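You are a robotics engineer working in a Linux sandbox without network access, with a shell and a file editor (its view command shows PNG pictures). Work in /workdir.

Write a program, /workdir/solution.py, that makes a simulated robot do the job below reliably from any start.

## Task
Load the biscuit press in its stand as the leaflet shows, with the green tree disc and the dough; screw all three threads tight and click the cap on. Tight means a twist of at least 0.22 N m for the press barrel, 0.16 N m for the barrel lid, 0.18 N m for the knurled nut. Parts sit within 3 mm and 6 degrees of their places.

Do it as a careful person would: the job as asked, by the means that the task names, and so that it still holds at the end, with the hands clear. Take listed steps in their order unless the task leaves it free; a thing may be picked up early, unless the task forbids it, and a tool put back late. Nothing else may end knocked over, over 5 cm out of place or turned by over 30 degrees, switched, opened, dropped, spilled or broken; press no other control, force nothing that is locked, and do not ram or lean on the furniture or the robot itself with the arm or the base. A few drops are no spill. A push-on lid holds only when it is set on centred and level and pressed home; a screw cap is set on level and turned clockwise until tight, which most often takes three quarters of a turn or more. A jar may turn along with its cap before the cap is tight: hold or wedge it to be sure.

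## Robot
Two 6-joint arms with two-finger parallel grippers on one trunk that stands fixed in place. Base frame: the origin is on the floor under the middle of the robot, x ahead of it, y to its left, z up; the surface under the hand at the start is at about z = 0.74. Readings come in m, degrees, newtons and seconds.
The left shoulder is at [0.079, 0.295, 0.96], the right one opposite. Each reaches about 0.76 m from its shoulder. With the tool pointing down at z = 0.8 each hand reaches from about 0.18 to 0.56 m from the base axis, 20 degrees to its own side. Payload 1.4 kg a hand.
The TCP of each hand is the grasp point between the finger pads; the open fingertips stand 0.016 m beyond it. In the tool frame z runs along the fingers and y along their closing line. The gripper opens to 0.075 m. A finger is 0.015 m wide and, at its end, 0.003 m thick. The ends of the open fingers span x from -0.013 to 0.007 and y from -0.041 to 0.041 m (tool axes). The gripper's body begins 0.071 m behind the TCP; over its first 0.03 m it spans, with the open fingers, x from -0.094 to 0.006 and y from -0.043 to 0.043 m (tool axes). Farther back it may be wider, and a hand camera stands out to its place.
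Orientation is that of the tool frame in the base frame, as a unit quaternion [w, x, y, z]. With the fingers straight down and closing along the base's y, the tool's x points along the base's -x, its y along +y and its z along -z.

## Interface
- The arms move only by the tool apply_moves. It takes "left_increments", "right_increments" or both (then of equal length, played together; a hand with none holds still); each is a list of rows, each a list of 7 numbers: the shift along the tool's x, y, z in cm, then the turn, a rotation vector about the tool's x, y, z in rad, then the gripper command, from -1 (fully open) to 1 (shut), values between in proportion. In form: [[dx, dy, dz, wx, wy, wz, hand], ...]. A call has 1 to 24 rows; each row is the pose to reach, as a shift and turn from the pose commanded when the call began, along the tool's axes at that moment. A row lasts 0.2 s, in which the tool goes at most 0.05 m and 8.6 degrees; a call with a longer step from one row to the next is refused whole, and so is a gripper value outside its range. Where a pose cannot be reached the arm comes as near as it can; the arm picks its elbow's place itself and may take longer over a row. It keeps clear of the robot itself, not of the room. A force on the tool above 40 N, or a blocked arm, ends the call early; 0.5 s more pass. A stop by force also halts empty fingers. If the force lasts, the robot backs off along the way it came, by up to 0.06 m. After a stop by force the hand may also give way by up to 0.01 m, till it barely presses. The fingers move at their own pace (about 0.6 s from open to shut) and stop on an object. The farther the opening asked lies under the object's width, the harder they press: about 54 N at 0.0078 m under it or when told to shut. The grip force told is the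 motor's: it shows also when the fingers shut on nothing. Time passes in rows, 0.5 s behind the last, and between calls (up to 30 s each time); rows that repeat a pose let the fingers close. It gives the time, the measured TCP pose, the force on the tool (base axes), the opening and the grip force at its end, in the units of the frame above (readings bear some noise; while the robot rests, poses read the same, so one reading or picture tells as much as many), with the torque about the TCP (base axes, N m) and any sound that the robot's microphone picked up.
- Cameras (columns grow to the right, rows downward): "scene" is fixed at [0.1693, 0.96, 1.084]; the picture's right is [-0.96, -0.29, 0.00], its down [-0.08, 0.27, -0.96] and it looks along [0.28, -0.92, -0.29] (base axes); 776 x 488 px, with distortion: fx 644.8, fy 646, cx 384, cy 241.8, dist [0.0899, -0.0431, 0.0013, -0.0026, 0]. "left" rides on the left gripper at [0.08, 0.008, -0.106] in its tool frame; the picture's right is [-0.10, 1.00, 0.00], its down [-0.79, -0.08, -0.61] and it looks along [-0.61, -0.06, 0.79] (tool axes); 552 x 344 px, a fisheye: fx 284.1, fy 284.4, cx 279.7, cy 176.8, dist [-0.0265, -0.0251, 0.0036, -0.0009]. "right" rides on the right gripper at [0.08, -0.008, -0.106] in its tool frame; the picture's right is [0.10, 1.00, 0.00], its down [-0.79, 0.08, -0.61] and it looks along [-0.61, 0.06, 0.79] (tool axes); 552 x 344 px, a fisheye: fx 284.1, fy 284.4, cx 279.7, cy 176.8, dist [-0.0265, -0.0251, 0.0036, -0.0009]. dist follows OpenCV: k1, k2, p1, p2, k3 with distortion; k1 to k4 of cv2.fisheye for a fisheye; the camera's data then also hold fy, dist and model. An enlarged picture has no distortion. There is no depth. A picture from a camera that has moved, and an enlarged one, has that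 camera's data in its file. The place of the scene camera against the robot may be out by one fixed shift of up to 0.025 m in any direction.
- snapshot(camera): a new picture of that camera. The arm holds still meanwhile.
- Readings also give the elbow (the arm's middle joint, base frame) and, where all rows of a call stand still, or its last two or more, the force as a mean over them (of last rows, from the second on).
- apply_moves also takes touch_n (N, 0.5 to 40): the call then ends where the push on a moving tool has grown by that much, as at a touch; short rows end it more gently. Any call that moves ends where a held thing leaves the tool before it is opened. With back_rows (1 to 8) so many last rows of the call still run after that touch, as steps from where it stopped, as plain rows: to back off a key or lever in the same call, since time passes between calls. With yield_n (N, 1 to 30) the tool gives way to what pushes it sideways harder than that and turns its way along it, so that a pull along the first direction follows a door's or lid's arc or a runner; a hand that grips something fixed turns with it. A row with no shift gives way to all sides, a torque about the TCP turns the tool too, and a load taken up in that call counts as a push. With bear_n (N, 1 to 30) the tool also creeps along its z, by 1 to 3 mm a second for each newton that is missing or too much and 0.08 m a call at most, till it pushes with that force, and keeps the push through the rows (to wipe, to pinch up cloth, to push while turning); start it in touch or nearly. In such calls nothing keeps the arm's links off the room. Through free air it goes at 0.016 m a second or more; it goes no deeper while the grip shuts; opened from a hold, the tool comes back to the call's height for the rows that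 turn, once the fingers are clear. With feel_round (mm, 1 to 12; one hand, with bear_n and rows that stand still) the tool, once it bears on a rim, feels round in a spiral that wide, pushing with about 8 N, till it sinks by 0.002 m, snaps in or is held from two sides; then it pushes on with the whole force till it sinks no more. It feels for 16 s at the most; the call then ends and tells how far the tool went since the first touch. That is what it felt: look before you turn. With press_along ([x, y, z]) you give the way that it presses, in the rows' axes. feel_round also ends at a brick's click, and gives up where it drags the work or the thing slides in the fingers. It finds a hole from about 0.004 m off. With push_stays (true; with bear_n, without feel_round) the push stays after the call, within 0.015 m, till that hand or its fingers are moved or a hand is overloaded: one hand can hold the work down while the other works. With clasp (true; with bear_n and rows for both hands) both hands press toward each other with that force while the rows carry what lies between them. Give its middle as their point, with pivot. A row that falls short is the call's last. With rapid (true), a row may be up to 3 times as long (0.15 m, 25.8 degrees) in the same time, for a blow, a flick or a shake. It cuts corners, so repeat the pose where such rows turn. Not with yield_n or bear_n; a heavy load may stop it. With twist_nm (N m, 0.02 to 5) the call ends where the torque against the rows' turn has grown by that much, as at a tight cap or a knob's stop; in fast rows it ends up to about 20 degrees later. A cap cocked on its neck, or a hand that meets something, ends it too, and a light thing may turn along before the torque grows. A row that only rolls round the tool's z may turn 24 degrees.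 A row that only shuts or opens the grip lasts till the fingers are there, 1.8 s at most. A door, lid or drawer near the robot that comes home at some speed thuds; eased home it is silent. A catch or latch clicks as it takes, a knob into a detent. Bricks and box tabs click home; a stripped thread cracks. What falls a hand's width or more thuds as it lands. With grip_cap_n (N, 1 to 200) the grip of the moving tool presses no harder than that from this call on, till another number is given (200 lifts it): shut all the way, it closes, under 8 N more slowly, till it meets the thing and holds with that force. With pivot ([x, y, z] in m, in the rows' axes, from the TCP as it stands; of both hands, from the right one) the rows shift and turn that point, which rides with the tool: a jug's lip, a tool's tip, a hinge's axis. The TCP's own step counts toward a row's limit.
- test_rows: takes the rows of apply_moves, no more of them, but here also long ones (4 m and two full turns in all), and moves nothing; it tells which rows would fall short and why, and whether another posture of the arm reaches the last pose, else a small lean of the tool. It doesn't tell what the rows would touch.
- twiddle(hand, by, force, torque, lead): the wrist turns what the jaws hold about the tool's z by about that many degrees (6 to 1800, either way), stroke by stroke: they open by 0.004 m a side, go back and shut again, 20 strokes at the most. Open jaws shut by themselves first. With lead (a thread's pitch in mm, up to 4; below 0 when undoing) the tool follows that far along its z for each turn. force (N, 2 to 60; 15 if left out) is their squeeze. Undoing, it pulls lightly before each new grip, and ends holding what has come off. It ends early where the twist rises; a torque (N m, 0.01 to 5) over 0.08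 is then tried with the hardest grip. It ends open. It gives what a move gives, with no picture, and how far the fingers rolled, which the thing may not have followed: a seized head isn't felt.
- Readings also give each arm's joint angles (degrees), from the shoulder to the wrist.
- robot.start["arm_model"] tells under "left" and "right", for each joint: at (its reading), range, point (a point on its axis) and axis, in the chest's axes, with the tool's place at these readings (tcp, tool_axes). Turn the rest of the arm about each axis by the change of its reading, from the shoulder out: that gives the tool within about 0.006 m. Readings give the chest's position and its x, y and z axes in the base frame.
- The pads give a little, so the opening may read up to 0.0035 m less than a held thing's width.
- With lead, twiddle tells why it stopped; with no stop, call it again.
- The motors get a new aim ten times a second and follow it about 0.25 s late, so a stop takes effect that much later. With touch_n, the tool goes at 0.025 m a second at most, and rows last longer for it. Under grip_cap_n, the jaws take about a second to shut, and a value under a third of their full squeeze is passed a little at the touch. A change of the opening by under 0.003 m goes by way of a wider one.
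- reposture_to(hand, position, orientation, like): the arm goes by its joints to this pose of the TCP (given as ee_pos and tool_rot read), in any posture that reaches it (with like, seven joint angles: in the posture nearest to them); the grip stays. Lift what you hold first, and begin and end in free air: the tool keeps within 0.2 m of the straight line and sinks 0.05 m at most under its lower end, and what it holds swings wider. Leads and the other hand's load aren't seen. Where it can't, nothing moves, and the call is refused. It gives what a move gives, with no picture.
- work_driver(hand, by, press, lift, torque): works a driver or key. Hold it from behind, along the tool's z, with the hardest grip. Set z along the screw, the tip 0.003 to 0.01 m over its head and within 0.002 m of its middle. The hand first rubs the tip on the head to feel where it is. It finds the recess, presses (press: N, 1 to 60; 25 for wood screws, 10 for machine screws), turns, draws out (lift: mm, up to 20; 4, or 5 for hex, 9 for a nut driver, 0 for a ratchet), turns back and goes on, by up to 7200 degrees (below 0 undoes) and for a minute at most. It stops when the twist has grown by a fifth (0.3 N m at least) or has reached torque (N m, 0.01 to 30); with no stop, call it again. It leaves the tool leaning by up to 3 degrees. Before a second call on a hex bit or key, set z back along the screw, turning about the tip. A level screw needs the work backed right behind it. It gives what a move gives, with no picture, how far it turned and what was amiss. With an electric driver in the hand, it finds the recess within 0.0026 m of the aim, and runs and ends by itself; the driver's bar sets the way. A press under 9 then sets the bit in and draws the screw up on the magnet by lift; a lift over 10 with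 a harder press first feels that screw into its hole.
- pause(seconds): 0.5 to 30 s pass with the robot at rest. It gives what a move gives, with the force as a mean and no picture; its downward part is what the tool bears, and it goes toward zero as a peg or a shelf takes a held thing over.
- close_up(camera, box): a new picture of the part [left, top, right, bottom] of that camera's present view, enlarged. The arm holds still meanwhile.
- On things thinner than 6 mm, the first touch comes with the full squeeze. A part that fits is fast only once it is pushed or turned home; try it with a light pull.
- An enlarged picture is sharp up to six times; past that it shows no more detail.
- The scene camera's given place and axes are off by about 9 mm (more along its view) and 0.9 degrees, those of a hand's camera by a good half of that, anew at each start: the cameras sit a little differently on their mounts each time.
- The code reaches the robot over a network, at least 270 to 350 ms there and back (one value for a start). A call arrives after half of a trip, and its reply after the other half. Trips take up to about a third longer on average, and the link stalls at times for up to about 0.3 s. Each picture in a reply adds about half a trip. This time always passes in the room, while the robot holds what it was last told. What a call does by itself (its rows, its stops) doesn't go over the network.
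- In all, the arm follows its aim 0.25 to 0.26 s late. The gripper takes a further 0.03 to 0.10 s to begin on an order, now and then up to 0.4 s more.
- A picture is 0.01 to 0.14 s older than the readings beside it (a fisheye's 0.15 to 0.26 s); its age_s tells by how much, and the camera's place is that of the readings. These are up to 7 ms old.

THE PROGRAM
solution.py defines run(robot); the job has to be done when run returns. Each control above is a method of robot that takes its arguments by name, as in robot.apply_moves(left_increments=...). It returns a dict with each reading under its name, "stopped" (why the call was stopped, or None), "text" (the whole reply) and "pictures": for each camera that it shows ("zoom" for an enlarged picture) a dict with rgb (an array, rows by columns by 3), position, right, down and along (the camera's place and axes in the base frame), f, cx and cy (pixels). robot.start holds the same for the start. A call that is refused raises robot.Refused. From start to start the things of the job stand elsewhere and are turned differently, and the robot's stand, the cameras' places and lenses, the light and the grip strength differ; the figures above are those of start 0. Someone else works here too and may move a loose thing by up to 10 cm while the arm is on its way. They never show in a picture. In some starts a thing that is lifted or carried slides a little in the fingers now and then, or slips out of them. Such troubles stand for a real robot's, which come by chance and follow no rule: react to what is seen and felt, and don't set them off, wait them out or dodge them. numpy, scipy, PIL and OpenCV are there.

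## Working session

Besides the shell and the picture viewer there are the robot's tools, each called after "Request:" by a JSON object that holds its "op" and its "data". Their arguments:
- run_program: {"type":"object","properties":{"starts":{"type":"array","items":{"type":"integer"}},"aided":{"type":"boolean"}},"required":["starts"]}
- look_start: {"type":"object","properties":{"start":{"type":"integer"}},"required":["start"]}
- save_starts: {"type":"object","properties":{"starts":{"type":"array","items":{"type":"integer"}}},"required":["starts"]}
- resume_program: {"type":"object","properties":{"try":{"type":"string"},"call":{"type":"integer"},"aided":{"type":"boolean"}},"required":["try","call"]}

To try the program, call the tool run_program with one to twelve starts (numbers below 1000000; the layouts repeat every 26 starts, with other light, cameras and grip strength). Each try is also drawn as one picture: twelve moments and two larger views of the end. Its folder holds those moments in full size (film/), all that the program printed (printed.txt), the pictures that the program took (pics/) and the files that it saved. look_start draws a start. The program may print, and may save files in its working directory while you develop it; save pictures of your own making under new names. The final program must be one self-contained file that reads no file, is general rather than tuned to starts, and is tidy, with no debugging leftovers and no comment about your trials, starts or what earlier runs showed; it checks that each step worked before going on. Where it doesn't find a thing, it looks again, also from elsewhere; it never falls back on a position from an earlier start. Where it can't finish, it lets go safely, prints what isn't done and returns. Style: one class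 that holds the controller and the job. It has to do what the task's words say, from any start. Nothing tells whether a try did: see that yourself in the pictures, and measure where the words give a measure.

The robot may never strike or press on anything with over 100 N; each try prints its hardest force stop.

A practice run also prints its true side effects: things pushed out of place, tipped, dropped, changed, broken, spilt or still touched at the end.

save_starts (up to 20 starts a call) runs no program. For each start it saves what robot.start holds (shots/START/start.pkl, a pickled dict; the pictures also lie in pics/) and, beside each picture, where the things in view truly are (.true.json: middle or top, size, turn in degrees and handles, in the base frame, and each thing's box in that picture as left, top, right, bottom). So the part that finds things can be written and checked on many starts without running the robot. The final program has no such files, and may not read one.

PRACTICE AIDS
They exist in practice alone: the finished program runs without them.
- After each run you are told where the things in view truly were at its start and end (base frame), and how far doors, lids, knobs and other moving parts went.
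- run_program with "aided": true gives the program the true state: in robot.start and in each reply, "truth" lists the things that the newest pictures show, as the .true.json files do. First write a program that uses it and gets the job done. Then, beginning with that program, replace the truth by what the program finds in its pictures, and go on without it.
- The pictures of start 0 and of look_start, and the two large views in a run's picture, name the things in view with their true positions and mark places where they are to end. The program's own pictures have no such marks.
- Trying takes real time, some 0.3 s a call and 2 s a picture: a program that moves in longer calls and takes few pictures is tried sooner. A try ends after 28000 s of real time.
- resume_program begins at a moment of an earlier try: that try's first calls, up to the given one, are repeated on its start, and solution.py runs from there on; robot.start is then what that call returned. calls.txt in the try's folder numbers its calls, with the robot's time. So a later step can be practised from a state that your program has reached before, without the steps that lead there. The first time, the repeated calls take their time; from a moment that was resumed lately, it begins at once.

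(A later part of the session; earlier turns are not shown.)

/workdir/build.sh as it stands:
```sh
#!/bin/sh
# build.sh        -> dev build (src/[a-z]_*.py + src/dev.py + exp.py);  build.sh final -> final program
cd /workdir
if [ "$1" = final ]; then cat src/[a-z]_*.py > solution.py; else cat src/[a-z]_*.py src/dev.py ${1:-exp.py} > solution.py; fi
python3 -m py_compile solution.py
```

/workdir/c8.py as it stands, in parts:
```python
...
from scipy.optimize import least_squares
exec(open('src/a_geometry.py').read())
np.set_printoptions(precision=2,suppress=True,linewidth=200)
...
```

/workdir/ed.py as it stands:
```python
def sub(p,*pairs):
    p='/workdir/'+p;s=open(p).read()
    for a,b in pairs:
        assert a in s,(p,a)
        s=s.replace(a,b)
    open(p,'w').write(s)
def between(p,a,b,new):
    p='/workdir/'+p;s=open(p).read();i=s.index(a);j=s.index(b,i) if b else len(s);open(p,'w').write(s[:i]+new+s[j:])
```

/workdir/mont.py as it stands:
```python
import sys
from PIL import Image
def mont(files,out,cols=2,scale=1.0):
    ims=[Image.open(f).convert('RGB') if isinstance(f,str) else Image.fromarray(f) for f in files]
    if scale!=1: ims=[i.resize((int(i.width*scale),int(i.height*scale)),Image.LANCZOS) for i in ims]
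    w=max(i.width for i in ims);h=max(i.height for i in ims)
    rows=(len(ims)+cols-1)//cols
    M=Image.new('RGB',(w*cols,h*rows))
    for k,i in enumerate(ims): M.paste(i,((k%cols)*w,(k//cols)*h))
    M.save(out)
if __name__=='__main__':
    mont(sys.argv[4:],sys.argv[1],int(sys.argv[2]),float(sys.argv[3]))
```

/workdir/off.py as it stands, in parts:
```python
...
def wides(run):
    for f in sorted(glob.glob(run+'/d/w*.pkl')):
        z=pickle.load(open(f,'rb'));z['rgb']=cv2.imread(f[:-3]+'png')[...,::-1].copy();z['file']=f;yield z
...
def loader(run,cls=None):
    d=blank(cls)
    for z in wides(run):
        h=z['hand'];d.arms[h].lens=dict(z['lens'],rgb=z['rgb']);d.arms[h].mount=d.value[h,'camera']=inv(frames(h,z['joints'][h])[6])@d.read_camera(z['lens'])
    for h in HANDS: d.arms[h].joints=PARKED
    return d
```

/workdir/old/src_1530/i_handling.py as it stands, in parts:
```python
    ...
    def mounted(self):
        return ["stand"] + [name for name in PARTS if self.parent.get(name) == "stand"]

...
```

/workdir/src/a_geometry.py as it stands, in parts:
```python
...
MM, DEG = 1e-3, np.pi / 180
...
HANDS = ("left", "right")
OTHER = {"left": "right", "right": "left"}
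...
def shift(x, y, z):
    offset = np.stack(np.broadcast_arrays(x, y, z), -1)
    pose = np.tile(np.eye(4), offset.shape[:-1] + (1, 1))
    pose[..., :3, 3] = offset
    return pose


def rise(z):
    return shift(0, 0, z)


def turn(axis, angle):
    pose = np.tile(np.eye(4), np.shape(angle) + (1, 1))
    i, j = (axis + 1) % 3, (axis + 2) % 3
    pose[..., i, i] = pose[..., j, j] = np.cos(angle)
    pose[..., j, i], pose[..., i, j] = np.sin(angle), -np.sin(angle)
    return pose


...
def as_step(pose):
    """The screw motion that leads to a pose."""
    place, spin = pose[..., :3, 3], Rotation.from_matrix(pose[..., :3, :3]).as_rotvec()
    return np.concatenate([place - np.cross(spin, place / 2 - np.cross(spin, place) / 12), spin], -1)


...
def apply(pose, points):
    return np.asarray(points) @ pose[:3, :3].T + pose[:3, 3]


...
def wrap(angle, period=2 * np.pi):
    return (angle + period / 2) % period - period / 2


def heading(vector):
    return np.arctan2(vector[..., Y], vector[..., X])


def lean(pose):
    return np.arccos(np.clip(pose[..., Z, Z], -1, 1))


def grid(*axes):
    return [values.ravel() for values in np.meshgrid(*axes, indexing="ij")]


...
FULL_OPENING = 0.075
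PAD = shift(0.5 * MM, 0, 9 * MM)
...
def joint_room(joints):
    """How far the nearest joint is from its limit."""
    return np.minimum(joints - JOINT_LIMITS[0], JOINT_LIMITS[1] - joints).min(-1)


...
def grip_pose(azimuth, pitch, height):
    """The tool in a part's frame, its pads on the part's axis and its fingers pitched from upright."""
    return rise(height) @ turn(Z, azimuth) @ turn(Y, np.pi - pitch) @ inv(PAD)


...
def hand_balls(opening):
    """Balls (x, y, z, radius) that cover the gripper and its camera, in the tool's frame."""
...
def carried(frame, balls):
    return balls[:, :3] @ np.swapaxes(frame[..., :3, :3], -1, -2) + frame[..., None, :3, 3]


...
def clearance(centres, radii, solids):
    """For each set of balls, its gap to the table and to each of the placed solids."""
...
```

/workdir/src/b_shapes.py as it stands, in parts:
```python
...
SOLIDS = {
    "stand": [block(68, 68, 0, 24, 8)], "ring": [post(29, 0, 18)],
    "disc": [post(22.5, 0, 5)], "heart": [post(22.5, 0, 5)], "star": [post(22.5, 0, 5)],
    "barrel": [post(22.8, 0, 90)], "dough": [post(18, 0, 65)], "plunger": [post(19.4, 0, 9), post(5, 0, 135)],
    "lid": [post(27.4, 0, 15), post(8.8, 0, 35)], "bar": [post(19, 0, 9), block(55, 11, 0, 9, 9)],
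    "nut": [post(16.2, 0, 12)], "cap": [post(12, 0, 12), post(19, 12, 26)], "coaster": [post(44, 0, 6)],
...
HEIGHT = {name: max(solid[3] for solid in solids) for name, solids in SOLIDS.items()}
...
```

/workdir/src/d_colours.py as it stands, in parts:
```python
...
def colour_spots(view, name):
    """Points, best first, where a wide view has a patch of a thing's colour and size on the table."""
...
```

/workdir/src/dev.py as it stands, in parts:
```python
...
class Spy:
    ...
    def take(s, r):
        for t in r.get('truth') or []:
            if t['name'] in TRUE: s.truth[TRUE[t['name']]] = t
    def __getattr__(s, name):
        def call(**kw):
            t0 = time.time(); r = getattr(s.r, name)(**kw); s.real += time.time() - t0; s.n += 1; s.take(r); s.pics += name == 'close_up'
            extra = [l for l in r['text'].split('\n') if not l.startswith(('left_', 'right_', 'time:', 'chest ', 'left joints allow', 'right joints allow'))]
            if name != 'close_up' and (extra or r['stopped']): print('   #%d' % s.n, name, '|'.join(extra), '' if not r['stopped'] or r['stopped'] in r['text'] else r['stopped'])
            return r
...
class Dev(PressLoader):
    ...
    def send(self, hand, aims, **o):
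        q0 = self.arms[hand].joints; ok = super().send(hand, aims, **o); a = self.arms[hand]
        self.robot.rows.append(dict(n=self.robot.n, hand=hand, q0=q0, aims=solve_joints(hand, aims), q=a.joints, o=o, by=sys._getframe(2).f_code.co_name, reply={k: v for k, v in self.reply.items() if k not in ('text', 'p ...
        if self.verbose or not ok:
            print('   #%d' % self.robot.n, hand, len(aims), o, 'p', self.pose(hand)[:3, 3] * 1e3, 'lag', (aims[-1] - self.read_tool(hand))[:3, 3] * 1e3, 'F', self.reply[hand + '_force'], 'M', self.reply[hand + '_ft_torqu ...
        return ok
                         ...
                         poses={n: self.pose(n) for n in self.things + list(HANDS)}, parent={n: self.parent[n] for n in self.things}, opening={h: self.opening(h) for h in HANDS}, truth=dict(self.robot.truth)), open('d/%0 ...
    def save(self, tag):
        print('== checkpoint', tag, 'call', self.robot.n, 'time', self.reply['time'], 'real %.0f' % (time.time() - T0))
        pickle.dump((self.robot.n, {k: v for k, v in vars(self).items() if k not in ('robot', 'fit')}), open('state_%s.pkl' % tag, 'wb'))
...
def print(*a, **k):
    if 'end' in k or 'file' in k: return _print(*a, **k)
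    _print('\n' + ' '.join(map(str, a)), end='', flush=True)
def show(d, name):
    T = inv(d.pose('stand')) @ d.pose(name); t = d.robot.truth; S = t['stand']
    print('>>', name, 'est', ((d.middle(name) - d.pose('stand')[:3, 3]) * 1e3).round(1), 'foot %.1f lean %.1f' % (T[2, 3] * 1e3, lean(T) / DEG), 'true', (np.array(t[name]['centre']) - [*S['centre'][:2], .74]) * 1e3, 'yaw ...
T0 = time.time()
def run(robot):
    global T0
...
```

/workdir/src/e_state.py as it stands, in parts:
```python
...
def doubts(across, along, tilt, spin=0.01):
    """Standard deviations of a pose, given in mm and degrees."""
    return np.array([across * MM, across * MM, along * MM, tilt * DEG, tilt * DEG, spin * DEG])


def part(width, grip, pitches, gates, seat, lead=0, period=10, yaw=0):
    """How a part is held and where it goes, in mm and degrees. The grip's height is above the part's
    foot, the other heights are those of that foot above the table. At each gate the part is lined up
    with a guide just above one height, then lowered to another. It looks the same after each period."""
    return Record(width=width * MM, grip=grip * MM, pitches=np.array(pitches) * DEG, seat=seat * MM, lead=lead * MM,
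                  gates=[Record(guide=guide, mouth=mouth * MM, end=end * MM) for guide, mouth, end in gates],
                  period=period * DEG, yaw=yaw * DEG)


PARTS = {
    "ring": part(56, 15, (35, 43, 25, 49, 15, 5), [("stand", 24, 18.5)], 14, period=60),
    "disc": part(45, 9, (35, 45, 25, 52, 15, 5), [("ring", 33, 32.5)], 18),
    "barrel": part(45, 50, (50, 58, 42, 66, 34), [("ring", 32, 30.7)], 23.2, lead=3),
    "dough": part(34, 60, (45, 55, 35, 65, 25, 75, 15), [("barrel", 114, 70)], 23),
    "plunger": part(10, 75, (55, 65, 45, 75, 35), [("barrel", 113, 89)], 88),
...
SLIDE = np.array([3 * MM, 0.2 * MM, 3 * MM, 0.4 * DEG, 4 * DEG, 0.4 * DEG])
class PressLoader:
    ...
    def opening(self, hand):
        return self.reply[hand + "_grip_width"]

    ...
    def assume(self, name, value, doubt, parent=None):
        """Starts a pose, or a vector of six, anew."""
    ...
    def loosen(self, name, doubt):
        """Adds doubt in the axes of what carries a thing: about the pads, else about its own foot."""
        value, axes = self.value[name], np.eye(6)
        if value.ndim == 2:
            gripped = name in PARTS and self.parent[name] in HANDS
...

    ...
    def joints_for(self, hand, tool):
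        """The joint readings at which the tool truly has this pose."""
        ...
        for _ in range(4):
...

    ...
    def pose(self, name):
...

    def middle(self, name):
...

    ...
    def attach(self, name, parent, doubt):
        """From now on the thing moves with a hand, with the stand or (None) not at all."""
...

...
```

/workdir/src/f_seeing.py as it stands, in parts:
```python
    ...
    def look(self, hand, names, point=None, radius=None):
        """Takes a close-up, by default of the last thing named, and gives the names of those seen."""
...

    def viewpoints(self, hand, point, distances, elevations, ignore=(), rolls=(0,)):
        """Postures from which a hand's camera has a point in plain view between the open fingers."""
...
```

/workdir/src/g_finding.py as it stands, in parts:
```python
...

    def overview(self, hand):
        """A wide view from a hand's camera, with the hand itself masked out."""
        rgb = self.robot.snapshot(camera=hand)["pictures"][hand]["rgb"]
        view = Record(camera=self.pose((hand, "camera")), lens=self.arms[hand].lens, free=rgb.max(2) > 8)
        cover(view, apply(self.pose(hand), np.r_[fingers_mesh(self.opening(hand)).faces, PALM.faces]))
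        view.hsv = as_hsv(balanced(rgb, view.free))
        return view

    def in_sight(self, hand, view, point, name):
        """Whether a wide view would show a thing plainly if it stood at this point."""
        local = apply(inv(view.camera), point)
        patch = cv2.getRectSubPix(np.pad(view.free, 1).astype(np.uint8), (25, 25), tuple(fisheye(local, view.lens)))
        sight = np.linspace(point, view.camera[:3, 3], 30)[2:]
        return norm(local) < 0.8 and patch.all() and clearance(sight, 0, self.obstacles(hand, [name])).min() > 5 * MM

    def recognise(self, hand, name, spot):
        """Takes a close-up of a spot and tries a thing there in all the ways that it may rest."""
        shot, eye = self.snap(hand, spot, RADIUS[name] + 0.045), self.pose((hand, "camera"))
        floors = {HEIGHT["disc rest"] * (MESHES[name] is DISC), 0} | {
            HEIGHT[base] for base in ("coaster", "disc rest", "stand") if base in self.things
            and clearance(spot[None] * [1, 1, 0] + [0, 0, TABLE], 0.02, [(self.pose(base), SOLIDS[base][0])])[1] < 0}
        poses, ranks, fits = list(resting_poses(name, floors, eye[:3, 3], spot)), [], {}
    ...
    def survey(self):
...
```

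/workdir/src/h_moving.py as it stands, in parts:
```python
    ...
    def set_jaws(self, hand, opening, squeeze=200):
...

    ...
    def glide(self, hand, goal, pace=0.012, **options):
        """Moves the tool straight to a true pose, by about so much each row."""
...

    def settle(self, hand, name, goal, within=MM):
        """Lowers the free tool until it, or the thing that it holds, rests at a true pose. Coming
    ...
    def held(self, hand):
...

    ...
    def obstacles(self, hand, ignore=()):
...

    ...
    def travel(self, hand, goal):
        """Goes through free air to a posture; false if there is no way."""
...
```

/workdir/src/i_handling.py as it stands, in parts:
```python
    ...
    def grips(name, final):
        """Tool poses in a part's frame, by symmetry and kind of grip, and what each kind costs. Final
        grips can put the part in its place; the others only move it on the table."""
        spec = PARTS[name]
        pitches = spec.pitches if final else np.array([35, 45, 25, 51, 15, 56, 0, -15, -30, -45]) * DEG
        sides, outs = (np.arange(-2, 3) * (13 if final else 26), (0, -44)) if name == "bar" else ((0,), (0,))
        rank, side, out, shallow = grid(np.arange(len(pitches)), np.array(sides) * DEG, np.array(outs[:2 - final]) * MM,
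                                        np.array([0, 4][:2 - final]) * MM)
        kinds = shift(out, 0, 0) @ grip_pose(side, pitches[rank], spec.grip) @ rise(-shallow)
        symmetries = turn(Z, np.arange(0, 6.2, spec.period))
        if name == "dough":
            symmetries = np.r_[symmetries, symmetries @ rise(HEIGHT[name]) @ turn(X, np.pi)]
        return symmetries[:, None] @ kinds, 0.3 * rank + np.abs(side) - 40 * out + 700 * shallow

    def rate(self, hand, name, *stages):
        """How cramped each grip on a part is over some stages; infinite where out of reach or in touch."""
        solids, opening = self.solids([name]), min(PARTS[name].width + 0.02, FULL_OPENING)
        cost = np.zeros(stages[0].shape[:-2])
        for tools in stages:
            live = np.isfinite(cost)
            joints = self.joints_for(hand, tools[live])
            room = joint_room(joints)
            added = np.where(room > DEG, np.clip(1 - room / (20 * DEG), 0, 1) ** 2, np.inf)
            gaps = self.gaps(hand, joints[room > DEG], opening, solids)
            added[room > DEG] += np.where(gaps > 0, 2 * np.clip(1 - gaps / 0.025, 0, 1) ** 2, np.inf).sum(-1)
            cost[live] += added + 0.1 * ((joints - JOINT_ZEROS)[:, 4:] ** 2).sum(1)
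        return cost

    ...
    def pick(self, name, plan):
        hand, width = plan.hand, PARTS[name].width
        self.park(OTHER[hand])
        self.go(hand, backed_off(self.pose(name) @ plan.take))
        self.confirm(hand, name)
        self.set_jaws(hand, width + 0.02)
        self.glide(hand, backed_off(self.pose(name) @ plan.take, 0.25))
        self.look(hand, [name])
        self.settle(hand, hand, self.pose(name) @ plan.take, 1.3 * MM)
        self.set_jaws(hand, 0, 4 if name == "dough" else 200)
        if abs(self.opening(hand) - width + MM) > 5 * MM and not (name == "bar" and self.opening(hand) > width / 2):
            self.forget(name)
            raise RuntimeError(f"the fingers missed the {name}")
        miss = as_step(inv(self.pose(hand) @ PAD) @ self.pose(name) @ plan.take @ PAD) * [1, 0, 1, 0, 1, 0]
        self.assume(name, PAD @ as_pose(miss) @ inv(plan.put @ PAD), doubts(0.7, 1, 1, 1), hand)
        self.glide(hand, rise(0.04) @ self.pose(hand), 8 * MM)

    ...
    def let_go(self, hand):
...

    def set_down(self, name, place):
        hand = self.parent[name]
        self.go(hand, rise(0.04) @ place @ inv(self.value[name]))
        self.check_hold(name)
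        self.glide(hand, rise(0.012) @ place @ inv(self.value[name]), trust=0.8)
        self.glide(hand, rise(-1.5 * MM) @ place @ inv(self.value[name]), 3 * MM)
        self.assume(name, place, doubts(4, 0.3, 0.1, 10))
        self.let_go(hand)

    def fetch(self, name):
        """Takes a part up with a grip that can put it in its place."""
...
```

```bash
cd /workdir && python3 - <<'EOF'
from ed import *
sub('src/i_handling.py',('''        return symmetries[:, None] @ kinds, 0.3 * rank + np.abs(side) - 40 * out + 700 * shallow
''','''        balls, solids = hand_balls(spec.opening), [(np.eye(4), solid) for solid in SOLIDS[name]]
        fits = clearance(carried(kinds, balls), balls[:, 3], solids)[:, 1:].min(1) > MM
        return symmetries[:, None] @ kinds[fits], (0.3 * rank + np.abs(side) - 40 * out + 700 * shallow)[fits]
'''),('min(PARTS[name].width + 0.02, FULL_OPENING)','PARTS[name].opening'),('self.set_jaws(hand, width + 0.02)','self.set_jaws(hand, PARTS[name].opening)'))
sub('src/e_state.py',('period=period * DEG, yaw=yaw * DEG)','period=period * DEG, yaw=yaw * DEG, opening=min((width + 22) * MM, FULL_OPENING))'))
EOF
cat > src/j_job.py <<'EOF'
    # ------------------------------------------------------------------- putting parts in place

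    def watch(self, hand, point):
        """Sets a hand's camera to see a point from the side while the other hand works there."""
        views = self.viewpoints(hand, point, [0.3, 0.36, 0.42, 0.48], [8, 18, 28, 40, 55], self.mounted())
        working = heading(self.pose(OTHER[hand])[:, Z])
        cost = (np.cos(views.azimuth - working) ** 2 + np.abs(views.elevation - 25 * DEG) + views.blocked
                + 4 * np.abs(views.distance - 0.37) + self.random.uniform(0, 0.2, len(views.joints)))
        return any(self.travel(hand, views.joints[k]) for k in np.argsort(cost)[:3])

    def height(self, name):
        return self.pose(name)[Z, 3] - self.pose("stand")[Z, 3]

    def above(self, guide, height, name):
        """An upright pose for a part on a guide's axis, this high above the table."""
        axis, stand = self.pose(guide), self.pose("stand")
        point = apply(axis, [0, 0, (height - self.height(guide)) / axis[Z, Z]])
        return shift(*point) @ turn(Z, heading(stand[:, X]) + PARTS[name].yaw)

    def inspect(self, name, guide, hands):
        """Looks at a part and its guide, and counts the cameras that saw both."""
        count = 0
        for hand in hands:
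            names = list(dict.fromkeys(["stand", guide, name]))
            seen = self.look(hand, names, self.pose(name)[:3, 3], 0.09)
            count += name in seen and len(seen) > 1
        return count

    def align(self, name, gate, aside):
        """Lines a held part up just above a gate, but for an offset."""
        hand = self.parent[name]
        # Seen along the fingers, the squeezed dough is out of shape.
        cameras = [OTHER[hand]] if name == "dough" else [hand, OTHER[hand]]
        for tried in range(4):
            seen = self.inspect(name, gate.guide, cameras)
            if seen < (1 if tried else len(cameras)):
                self.loosen(name, SLIDE)
                self.loosen("stand", doubts(15 * tried, 0, 0, 4 * tried))
                self.watch(OTHER[hand], self.pose(name)[:3, 3])
                self.look(OTHER[hand], ["stand"], self.middle("stand"), 0.17)
                continue
            goal = shift(*aside, 0) @ self.above(gate.guide, gate.mouth + 3 * MM, name)
            miss = norm((goal - self.pose(name))[:3, 3])
            self.settle(hand, name, goal)
            if miss < 3 * MM or tried == 3:
                return
        raise RuntimeError(f"the {name} was not seen over its place")

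    def lower(self, name, gate, aside):
        """Lowers a held part through a gate, bit by bit; false if it catches on the way."""
        hand, start = self.parent[name], self.height(name)
        for height in np.linspace(start, gate.end, int((start - gate.end) / 0.012) + 2)[1:]:
            goal = shift(*aside, 0) @ self.above(gate.guide, height, name)
            if not self.glide(hand, goal @ inv(self.value[name]), 4 * MM) or self.height(name) > height + 3 * MM:
                return False
        return True

    def insert(self, name):
        hand, gates = self.parent[name], PARTS[name].gates
        self.go(hand, self.above(gates[0].guide, gates[0].mouth + 0.025, name) @ inv(self.value[name]))
        self.watch(OTHER[hand], self.pose(name)[:3, 3] - [0, 0, 0.02])
        self.loosen(name, SLIDE)
        for gate in gates:
            for tried in range(4):
                aside = self.random.normal(0, 0.4 * MM * tried, 2)
                self.align(name, gate, aside)
                if self.lower(name, gate, aside):
                    break
                self.glide(hand, rise(gate.mouth + 5 * MM - self.height(name)) @ self.pose(hand), 6 * MM)
                self.loosen(name, SLIDE / 2)
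            else:
                raise RuntimeError(f"the {name} catches on the {gate.guide}")

    def orbit(self, hand, tool, angles, lead=0):
        """Joint readings that swing the tool from a pose round the press, sinking with a thread."""
        axis = shift(*self.pose("stand")[:3, 3])
        return self.joints_for(hand, rise(angles / (2 * np.pi) * lead) @ axis @ turn(Z, angles) @ inv(axis) @ tool)

    def swing_room(self, hand, tool, opening):
        """The least and the greatest angle by which the tool can swing from a pose round the press."""
        angles = np.arange(-100, 101, 5) * DEG
        joints = self.orbit(hand, tool, angles)
        gaps = self.gaps(hand, joints, opening, self.obstacles(hand, self.mounted()[1:])).min(-1)
        shut = angles[(joint_room(joints) < 3 * DEG) | (gaps < 0.012) | (np.abs(np.cos(joints[:, 4])) > 0.72)]
        return shut[shut < 0].max(initial=-105 * DEG) + 5 * DEG, shut[shut > 0].min(initial=105 * DEG) - 5 * DEG

    def swung(self, hand, tool):
        return wrap(heading(self.pose(hand)[:, Y]) - heading(tool[:, Y]))

    def twist(self, hand):
        """The torque that resists a clockwise turn round the press."""
        lever = (self.pose(hand) - self.pose("stand"))[:3, 3]
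        return self.reply[hand + "_ft_torque"][Z] + np.cross(lever, self.reply[hand + "_force"])[Z]

    def screw(self, name):
        """Turns a part clockwise, stroke by stroke, until it is down and the twist is ample."""
        hand, spec = self.parent[name], PARTS[name]
        azimuth, pitch = heading(self.pose(hand)[:, Z]), np.pi - lean(self.pose(hand))
        height, width, left = spec.grip, spec.width, (spec.gates[-1].end - spec.seat) / spec.lead * 2 * np.pi
        tool = self.pose(hand)
        self.assume(name, rise(spec.gates[-1].end), doubts(0.7, 0.7, 1), "stand")
        for stroke in range(40):
            if stroke and name == "lid":
                pitch, height, width = 59 * DEG, 7 * MM, 54.7 * MM  # its neck would slip, its rim does not
            if stroke:
                tool = shift(*self.pose("stand")[:3, 3]) @ grip_pose(azimuth, pitch, self.height(name) + height)
            end, start = self.swing_room(hand, tool, width + 0.014)
            if stroke:
                self.set_jaws(hand, width + 0.014)
                self.drive(hand, self.orbit(hand, tool, steps(self.swung(hand, tool), start, 7.3 * DEG)), 0.5)
                self.set_jaws(hand, 0)
            start = self.swung(hand, tool)
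            near = left < 100 * DEG
            end = max(end, start - (120 * DEG if near else min(120 * DEG, left - 45 * DEG)))
            tool = rise(-start / (2 * np.pi) * spec.lead) @ tool
            path = self.orbit(hand, tool, steps(start, end, (4 if near else 7.3) * DEG), spec.lead)
            free = self.drive(hand, path, push=3, twist_nm=0.2)
            turned = start - self.swung(hand, tool)
            left -= turned
            self.value[name] = self.value[name] @ rise(max(-turned / (2 * np.pi) * spec.lead, spec.seat - self.height(name)))
            self.loosen(name, doubts(0.3, 0.5, 0.5))
            self.loosen("stand", doubts(0.7, 0, 0, 1 if free else 4))
            if not free or stroke % 2:
                self.look(OTHER[hand], ["stand", name], self.middle("barrel"), 0.115)
            if not free and self.height(name) < spec.seat + 1.5 * MM and self.tighten(hand, tool):
                return
        raise RuntimeError(f"the {name} does not come tight")

    def tighten(self, hand, tool):
        """Winds up the twist in small steps; false if the part still turns."""
        start = self.swung(hand, tool)
        for angle in start - np.arange(2, 17, 2) * DEG:
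            self.drive(hand, self.orbit(hand, tool, angle + np.array([DEG, 0])), push=5)
            if self.twist(hand) > 0.45:
                break
        tight = self.twist(hand) > 0.36
        self.drive(hand, self.orbit(hand, tool, steps(angle, self.swung(hand, tool), 2 * DEG)))
        self.loosen("stand", doubts(1.5, 0, 0, 4))
        return tight

    def click(self, name):
        """Presses a part down ever harder until it snaps on; the dough below gives like a spring."""
        hand = self.parent[name]
        tool, heard = self.pose(hand), False
        for push in range(3, 19, 3):
            tool[Z, 3] = self.pose(hand)[Z, 3]
            self.drive(hand, self.joints_for(hand, np.array([tool] * 3)), push=push - np.arange(3)[::-1])
            heard = "snap" in self.reply["text"]
            if heard:
                break
        self.drive(hand, self.joints_for(hand, np.array([tool] * 3)), push=np.linspace(push, 0, 4)[1:])
        self.glide(hand, self.above("plunger", PARTS[name].seat, name) @ inv(self.value[name]), 3 * MM)
        if not heard:
            raise RuntimeError(f"the {name} did not click")

    def sits(self, name):
        """Whether a part is seen in its place."""
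        spec = PARTS[name]
        place = rise(spec.seat) @ turn(Z, spec.yaw)
        self.assume(name, place, doubts(0.8, 1.5, 1.5, 3), "stand")
        seen = [name in self.look(hand, self.mounted(), self.middle(name), 0.1) for hand in HANDS]
        miss = as_step(inv(place) @ self.value[name])
        return any(seen) and norm(miss[:3]) < 3 * MM and norm(miss[3:5]) < 5 * DEG

    def mount(self, name):
        if self.parent.get(name) not in HANDS:
            self.fetch(name)
        hand = self.parent[name]
        self.insert(name)
        if PARTS[name].lead:
            self.screw(name)
        if name == "cap":
            self.click(name)
        self.attach(name, "stand", np.zeros(6))
        self.let_go(hand)
        if not self.sits(name):
            print("DOES NOT SIT", name)

    def withdraw(self):
        """Brings both hands away from the work; a part that is held stays in the hand."""
        for hand in HANDS:
            if self.held(hand):
                name = self.held(hand)[0]
                self.glide(hand, rise(max(PARTS[name].gates[0].mouth + 0.025 - self.height(name), 0)) @ self.pose(hand))
            elif self.arms[hand].jaw > -1:
                self.let_go(hand)

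    def load(self):
        self.survey()
        for name in PARTS:
            self.step(name)

    def step(self, name):
        for _ in range(4):
            try:
                return self.mount(name)
            except RuntimeError as trouble:
                print(f"Trying again: {trouble}.")
                self.withdraw()
        raise RuntimeError(f"the {name} could not be put in its place")


def run(robot):
    PressLoader(robot).load()
EOF
python3 - <<'EOF'
import sys;sys.path.insert(0,'/workdir')
from ed import *
sub('src/a_geometry.py',('def grid(','''def steps(start, end, pace):
    return np.linspace(start, end, int(abs(end - start) / pace) + 2)[1:]


def grid('''))
sub('src/j_job.py',('''        hand, start = self.parent[name], self.height(name)
        for height in np.linspace(start, gate.end, int((start - gate.end) / 0.012) + 2)[1:]:
''','''        hand = self.parent[name]
        for height in steps(self.height(name), gate.end, 0.012):
'''))
sub('src/dev.py',("    def save(self, tag):","""    def overview(self, hand):
        v = super().overview(hand); n = self.robot.n; cv2.imwrite('d/w%04d.png' % n, self.robot.last['pictures'][hand]['rgb'][..., ::-1])
        pickle.dump(dict(hand=hand, tag='survey', lens={k: x for k, x in v.lens.items() if k != 'rgb'}, camera=v.camera, poses={k: self.pose(k) for k in HANDS}, joints={k: self.arms[k].joints for k in HANDS}, truth=dict(self.robot.truth)), open('d/w%04d.pkl' % n, 'wb'))
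        print('   #%d wide %s' % (n, hand)); return v
    def pick(self, name, p):
        print('PICK', name, p.hand, 'cost %.1f pitch %.0f' % (p.cost, 180 - lean(p.put) / DEG), 'at', self.pose(name)[:3, 3] * 1e3, 'tilt %.0f' % (lean(self.pose(name)) / DEG), '' if p.target is None else 'VIA %s' % p.target[:2, 3])
        super().pick(name, p); print('   width', self.opening(p.hand), self.reply[p.hand + '_grip_force']); self.plan_used = p
    def insert(self, name):
        self.save(name + '_held'); super().insert(name)
    def lower(self, name, gate, aside):
        e = lambda: (self.pose(name) - self.above(gate.guide, gate.end, name))[:3, 3] * 1e3; a = e(); ok = super().lower(name, gate, aside)
        print('LOWER', name, gate.guide, ok, a.round(1), e().round(1), 'lean %.1f' % (lean(self.pose(name)) / DEG), 'grip', (as_step(inv(PAD) @ self.value[name] @ self.plan_used.put @ PAD) * U).round(1), self.reply[self.parent[name] + '_force']); return ok
    def drive(self, hand, path, *a, **k):
        y = heading(self.pose(hand)[:, Y]); z = self.pose(hand)[2, 3]; ok = super().drive(hand, path, *a, **k)
        if 'push' in k: print('   #%d turn %.0f dz %.1f twist %.2f w %.1f top %.1f' % (self.robot.n, wrap(y - heading(self.pose(hand)[:, Y])) / DEG, (self.pose(hand)[2, 3] - z) * 1e3, self.twist(hand), self.opening(hand) * 1e3, self.height(self.mounted()[-1]) * 1e3), 'pad', ((self.pose(hand) @ PAD - self.pose('stand'))[:3, 3] * 1e3).round(1), self.reply[hand + '_force'])
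        return ok
    def sits(self, name):
        ok = super().sits(name); show(self, name); return ok
    def step(self, name):
        self.save(name); super().step(name)
    def save(self, tag):"""),("s.n += 1; s.take(r);","s.n += 1; s.last = r; s.take(r);"),("        if self.verbose or not ok:","        if self.verbose:"))
between('src/dev.py','def show(','T0 = time','''def show(d, name):
    T = inv(d.pose('stand')) @ d.pose(name); t = d.robot.truth
    print('>>', name, 'foot', (T[:3, 3] * 1e3).round(1), 'lean %.1f yaw %.1f' % (lean(T) / DEG, heading(T[:, X]) / DEG), 'stand', (d.pose('stand')[:2, 3] * 1e3).round(1), '%.1f' % (heading(d.pose('stand')[:, X]) / DEG),
          *(['TRUE', (np.array(t[name]['centre']) - [*t['stand']['centre'][:2], .74 + HEIGHT[name] / 2]) * 1e3, t[name]['yaw'], t[name]['tilt'], t['stand']['centre'][:2], t['stand']['yaw']] if name in t else []))
''')
EOF
cat > exp.py <<'EOF'

def experiment(d):
    d.load()
EOF
cp exp.py full.py; ./build.sh && echo ok
```

```text
ok
```

Request:
{"op": "run_program", "data": {"starts": [2], "aided": true}}

```text
start 2: the program ran to its end; ended at 33 s after 27 calls; force stops 0; side effects: none; picture: runs/026_start2/film.png
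truly, at the start (base frame, m): filling stand middle [0.559, -0.082, 0.752], turned 12.0 degrees; disc ring middle [0.291, 0.077, 0.749], turned 6.0 degrees; tree disc middle [0.565, 0.187, 0.76], turned -95.0 degrees; chilled dough roll middle [0.283, 0.298, 0.778], turned -143.0 degrees; press plunger middle [0.594, -0.222, 0.807], turned -138.0 degrees; finger bar middle [0.38, 0.0, 0.744], turned -10.0 degrees; press barrel middle [0.452, 0.214, 0.785], turned -92.0 degrees; barrel lid middle [0.36, -0.142, 0.757], turned 153.0 degrees; knurled nut middle [0.387, -0.389, 0.746], turned 168.0 degrees; push cap middle [0.453, -0.213, 0.753], turned -80.0 degrees; dough coaster middle [0.322, 0.298, 0.743], turned -74.0 degrees; heart disc middle [0.558, 0.109, 0.76], turned -95.0 degrees; disc rest middle [0.565, 0.187, 0.749], turned -95.0 degrees; star disc middle [0.572, 0.265, 0.76], turned -95.0 degrees
truly, at the end (base frame, m): filling stand middle [0.559, -0.082, 0.752], turned 12.0 degrees; disc ring middle [0.291, 0.077, 0.749], turned 6.0 degrees; tree disc middle [0.565, 0.187, 0.76], turned -95.0 degrees; chilled dough roll middle [0.283, 0.298, 0.778], turned -143.0 degrees; press plunger middle [0.594, -0.222, 0.807], turned -138.0 degrees; finger bar middle [0.38, 0.0, 0.744], turned -10.0 degrees; press barrel middle [0.452, 0.214, 0.785], turned -92.0 degrees; barrel lid middle [0.36, -0.142, 0.757], turned 153.0 degrees; knurled nut middle [0.387, -0.389, 0.746], turned 168.0 degrees; push cap middle [0.453, -0.213, 0.753], turned -80.0 degrees; dough coaster middle [0.322, 0.298, 0.743], turned -74.0 degrees; heart disc middle [0.558, 0.109, 0.76], turned -95.0 degrees; disc rest middle [0.565, 0.187, 0.749], turned -95.0 degrees
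Traceback (most recent call last):
  File "solution.py", line 1541, in run
    try: experiment(d)
         ~~~~~~~~~~^^^
  File "solution.py", line 1548, in experiment
    d.load()
    ~~~~~~^^
  File "solution.py", line 1427, in load
    self.survey()
    ~~~~~~~~~~~^^
  File "solution.py", line 962, in survey
    self.calibrate(hand)
    ~~~~~~~~~~~~~~^^^^^^
  File "solution.py", line 957, in calibrate
    raise RuntimeError("the stand was not found")
RuntimeError: the stand was not found

calls 27 pics 2 real 23 in calls 21
```

```bash
cd /workdir && wc -l src/*.py | tr '\n' ' '; ./lg; cat > c28.py <<'EOF'
from off import *
run=sys.argv[1];d=loader(run)
for z in list(wides(run))[:3]:
    h=z['hand']
    for k in HANDS: d.arms[k].joints=z['joints'][k]
    d.robot.snapshot=lambda camera:{'pictures':{h:z}}
    v=d.overview(h);P=colour_spots(v,'stand');print(P[:2],[d.in_sight(h,v,p,'stand') for p in P[:2]])
EOF
python3 c28.py runs/026_start2
```

```text
  238 src/a_geometry.py   116 src/b_shapes.py   155 src/c_edges.py   108 src/d_colours.py   103 src/dev.py   165 src/e_state.py    91 src/f_seeing.py   109 src/g_finding.py   120 src/h_moving.py   136 src/i_handling.py   204 src/j_job.py  1545 total 
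   #4l left 0.69/2/5.8
   #6l left 0.80/0/0.1
   #8 snapshot taken 
   #8 wide left
   #10 snapshot taken 
   #10 wide left
   #12 snapshot taken 
   #12 wide left
   #14 snapshot taken 
   #14 wide left
   #16 snapshot taken 
   #16 wide left
   #18 snapshot taken 
   #18 wide left
   #20 snapshot taken 
   #20 wide left
   #22 snapshot taken 
   #22 wide left
   #24 snapshot taken 
   #24 wide left
   #26 snapshot taken 
   #26 wide leftTraceback (most recent call last):
  File "solution.py", line 1541, in run
    try: experiment(d)
         ~~~~~~~~~~^^^
  File "solution.py", line 1548, in experiment
    d.load()
    ~~~~~~^^
  File "solution.py", line 1427, in load
    self.survey()
    ~~~~~~~~~~~^^
  File "solution.py", line 962, in survey
    self.calibrate(hand)
    ~~~~~~~~~~~~~~^^^^^^
  File "solution.py", line 957, in calibrate
    raise RuntimeError("the stand was not found")
RuntimeError: the stand was not found

[[0.44 0.2  0.76]] [np.False_]
[[0.05 0.56 0.76]] [np.False_]
[[0.15 0.6  0.76]] [np.False_]
```

```bash
cd /workdir && python3 mont.py v/b.png 4 0.6 $(ls runs/026_start2/d/w*.png | head -4)
```

```text
(no output)
```

View /workdir/v/b.png

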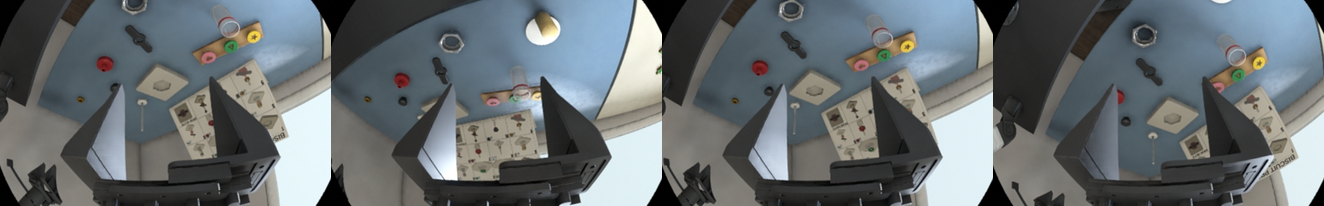

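```bash
cd /workdir && ls && wc -l src/*.py && cat build.sh
```

```text
__pycache__
build.sh
c1.py
c10.py
c11.py
c12.py
c13.py
c14.py
c15.py
c16.py
c17.py
c18.py
c19.py
c2.py
c20.py
c21.py
c22.py
c23.py
c24.py
c25.py
c26.py
c27.py
c28.py
c3.py
c4.py
c5.py
c6.py
c6b.py
c7.py
c8.py
c9.py
cal1.pkl
ed.py
exp.py
full.py
kin.py
layouts.pkl
lg
low.py
mont.py
mounts.pkl
off.py
old
pics
runs
shapes.py
shots
shw.py
solution.py
src
start0
v
vis.py
  238 src/a_geometry.py
  116 src/b_shapes.py
  155 src/c_edges.py
  108 src/d_colours.py
  103 src/dev.py
  165 src/e_state.py
   91 src/f_seeing.py
  109 src/g_finding.py
  120 src/h_moving.py
  136 src/i_handling.py
  204 src/j_job.py
 1545 total
#!/bin/sh
# build.sh        -> dev build (src/[a-z]_*.py + src/dev.py + exp.py);  build.sh final -> final program
cd /workdir
if [ "$1" = final ]; then cat src/[a-z]_*.py > solution.py; else cat src/[a-z]_*.py src/dev.py ${1:-exp.py} > solution.py; fi
python3 -m py_compile solution.py
```

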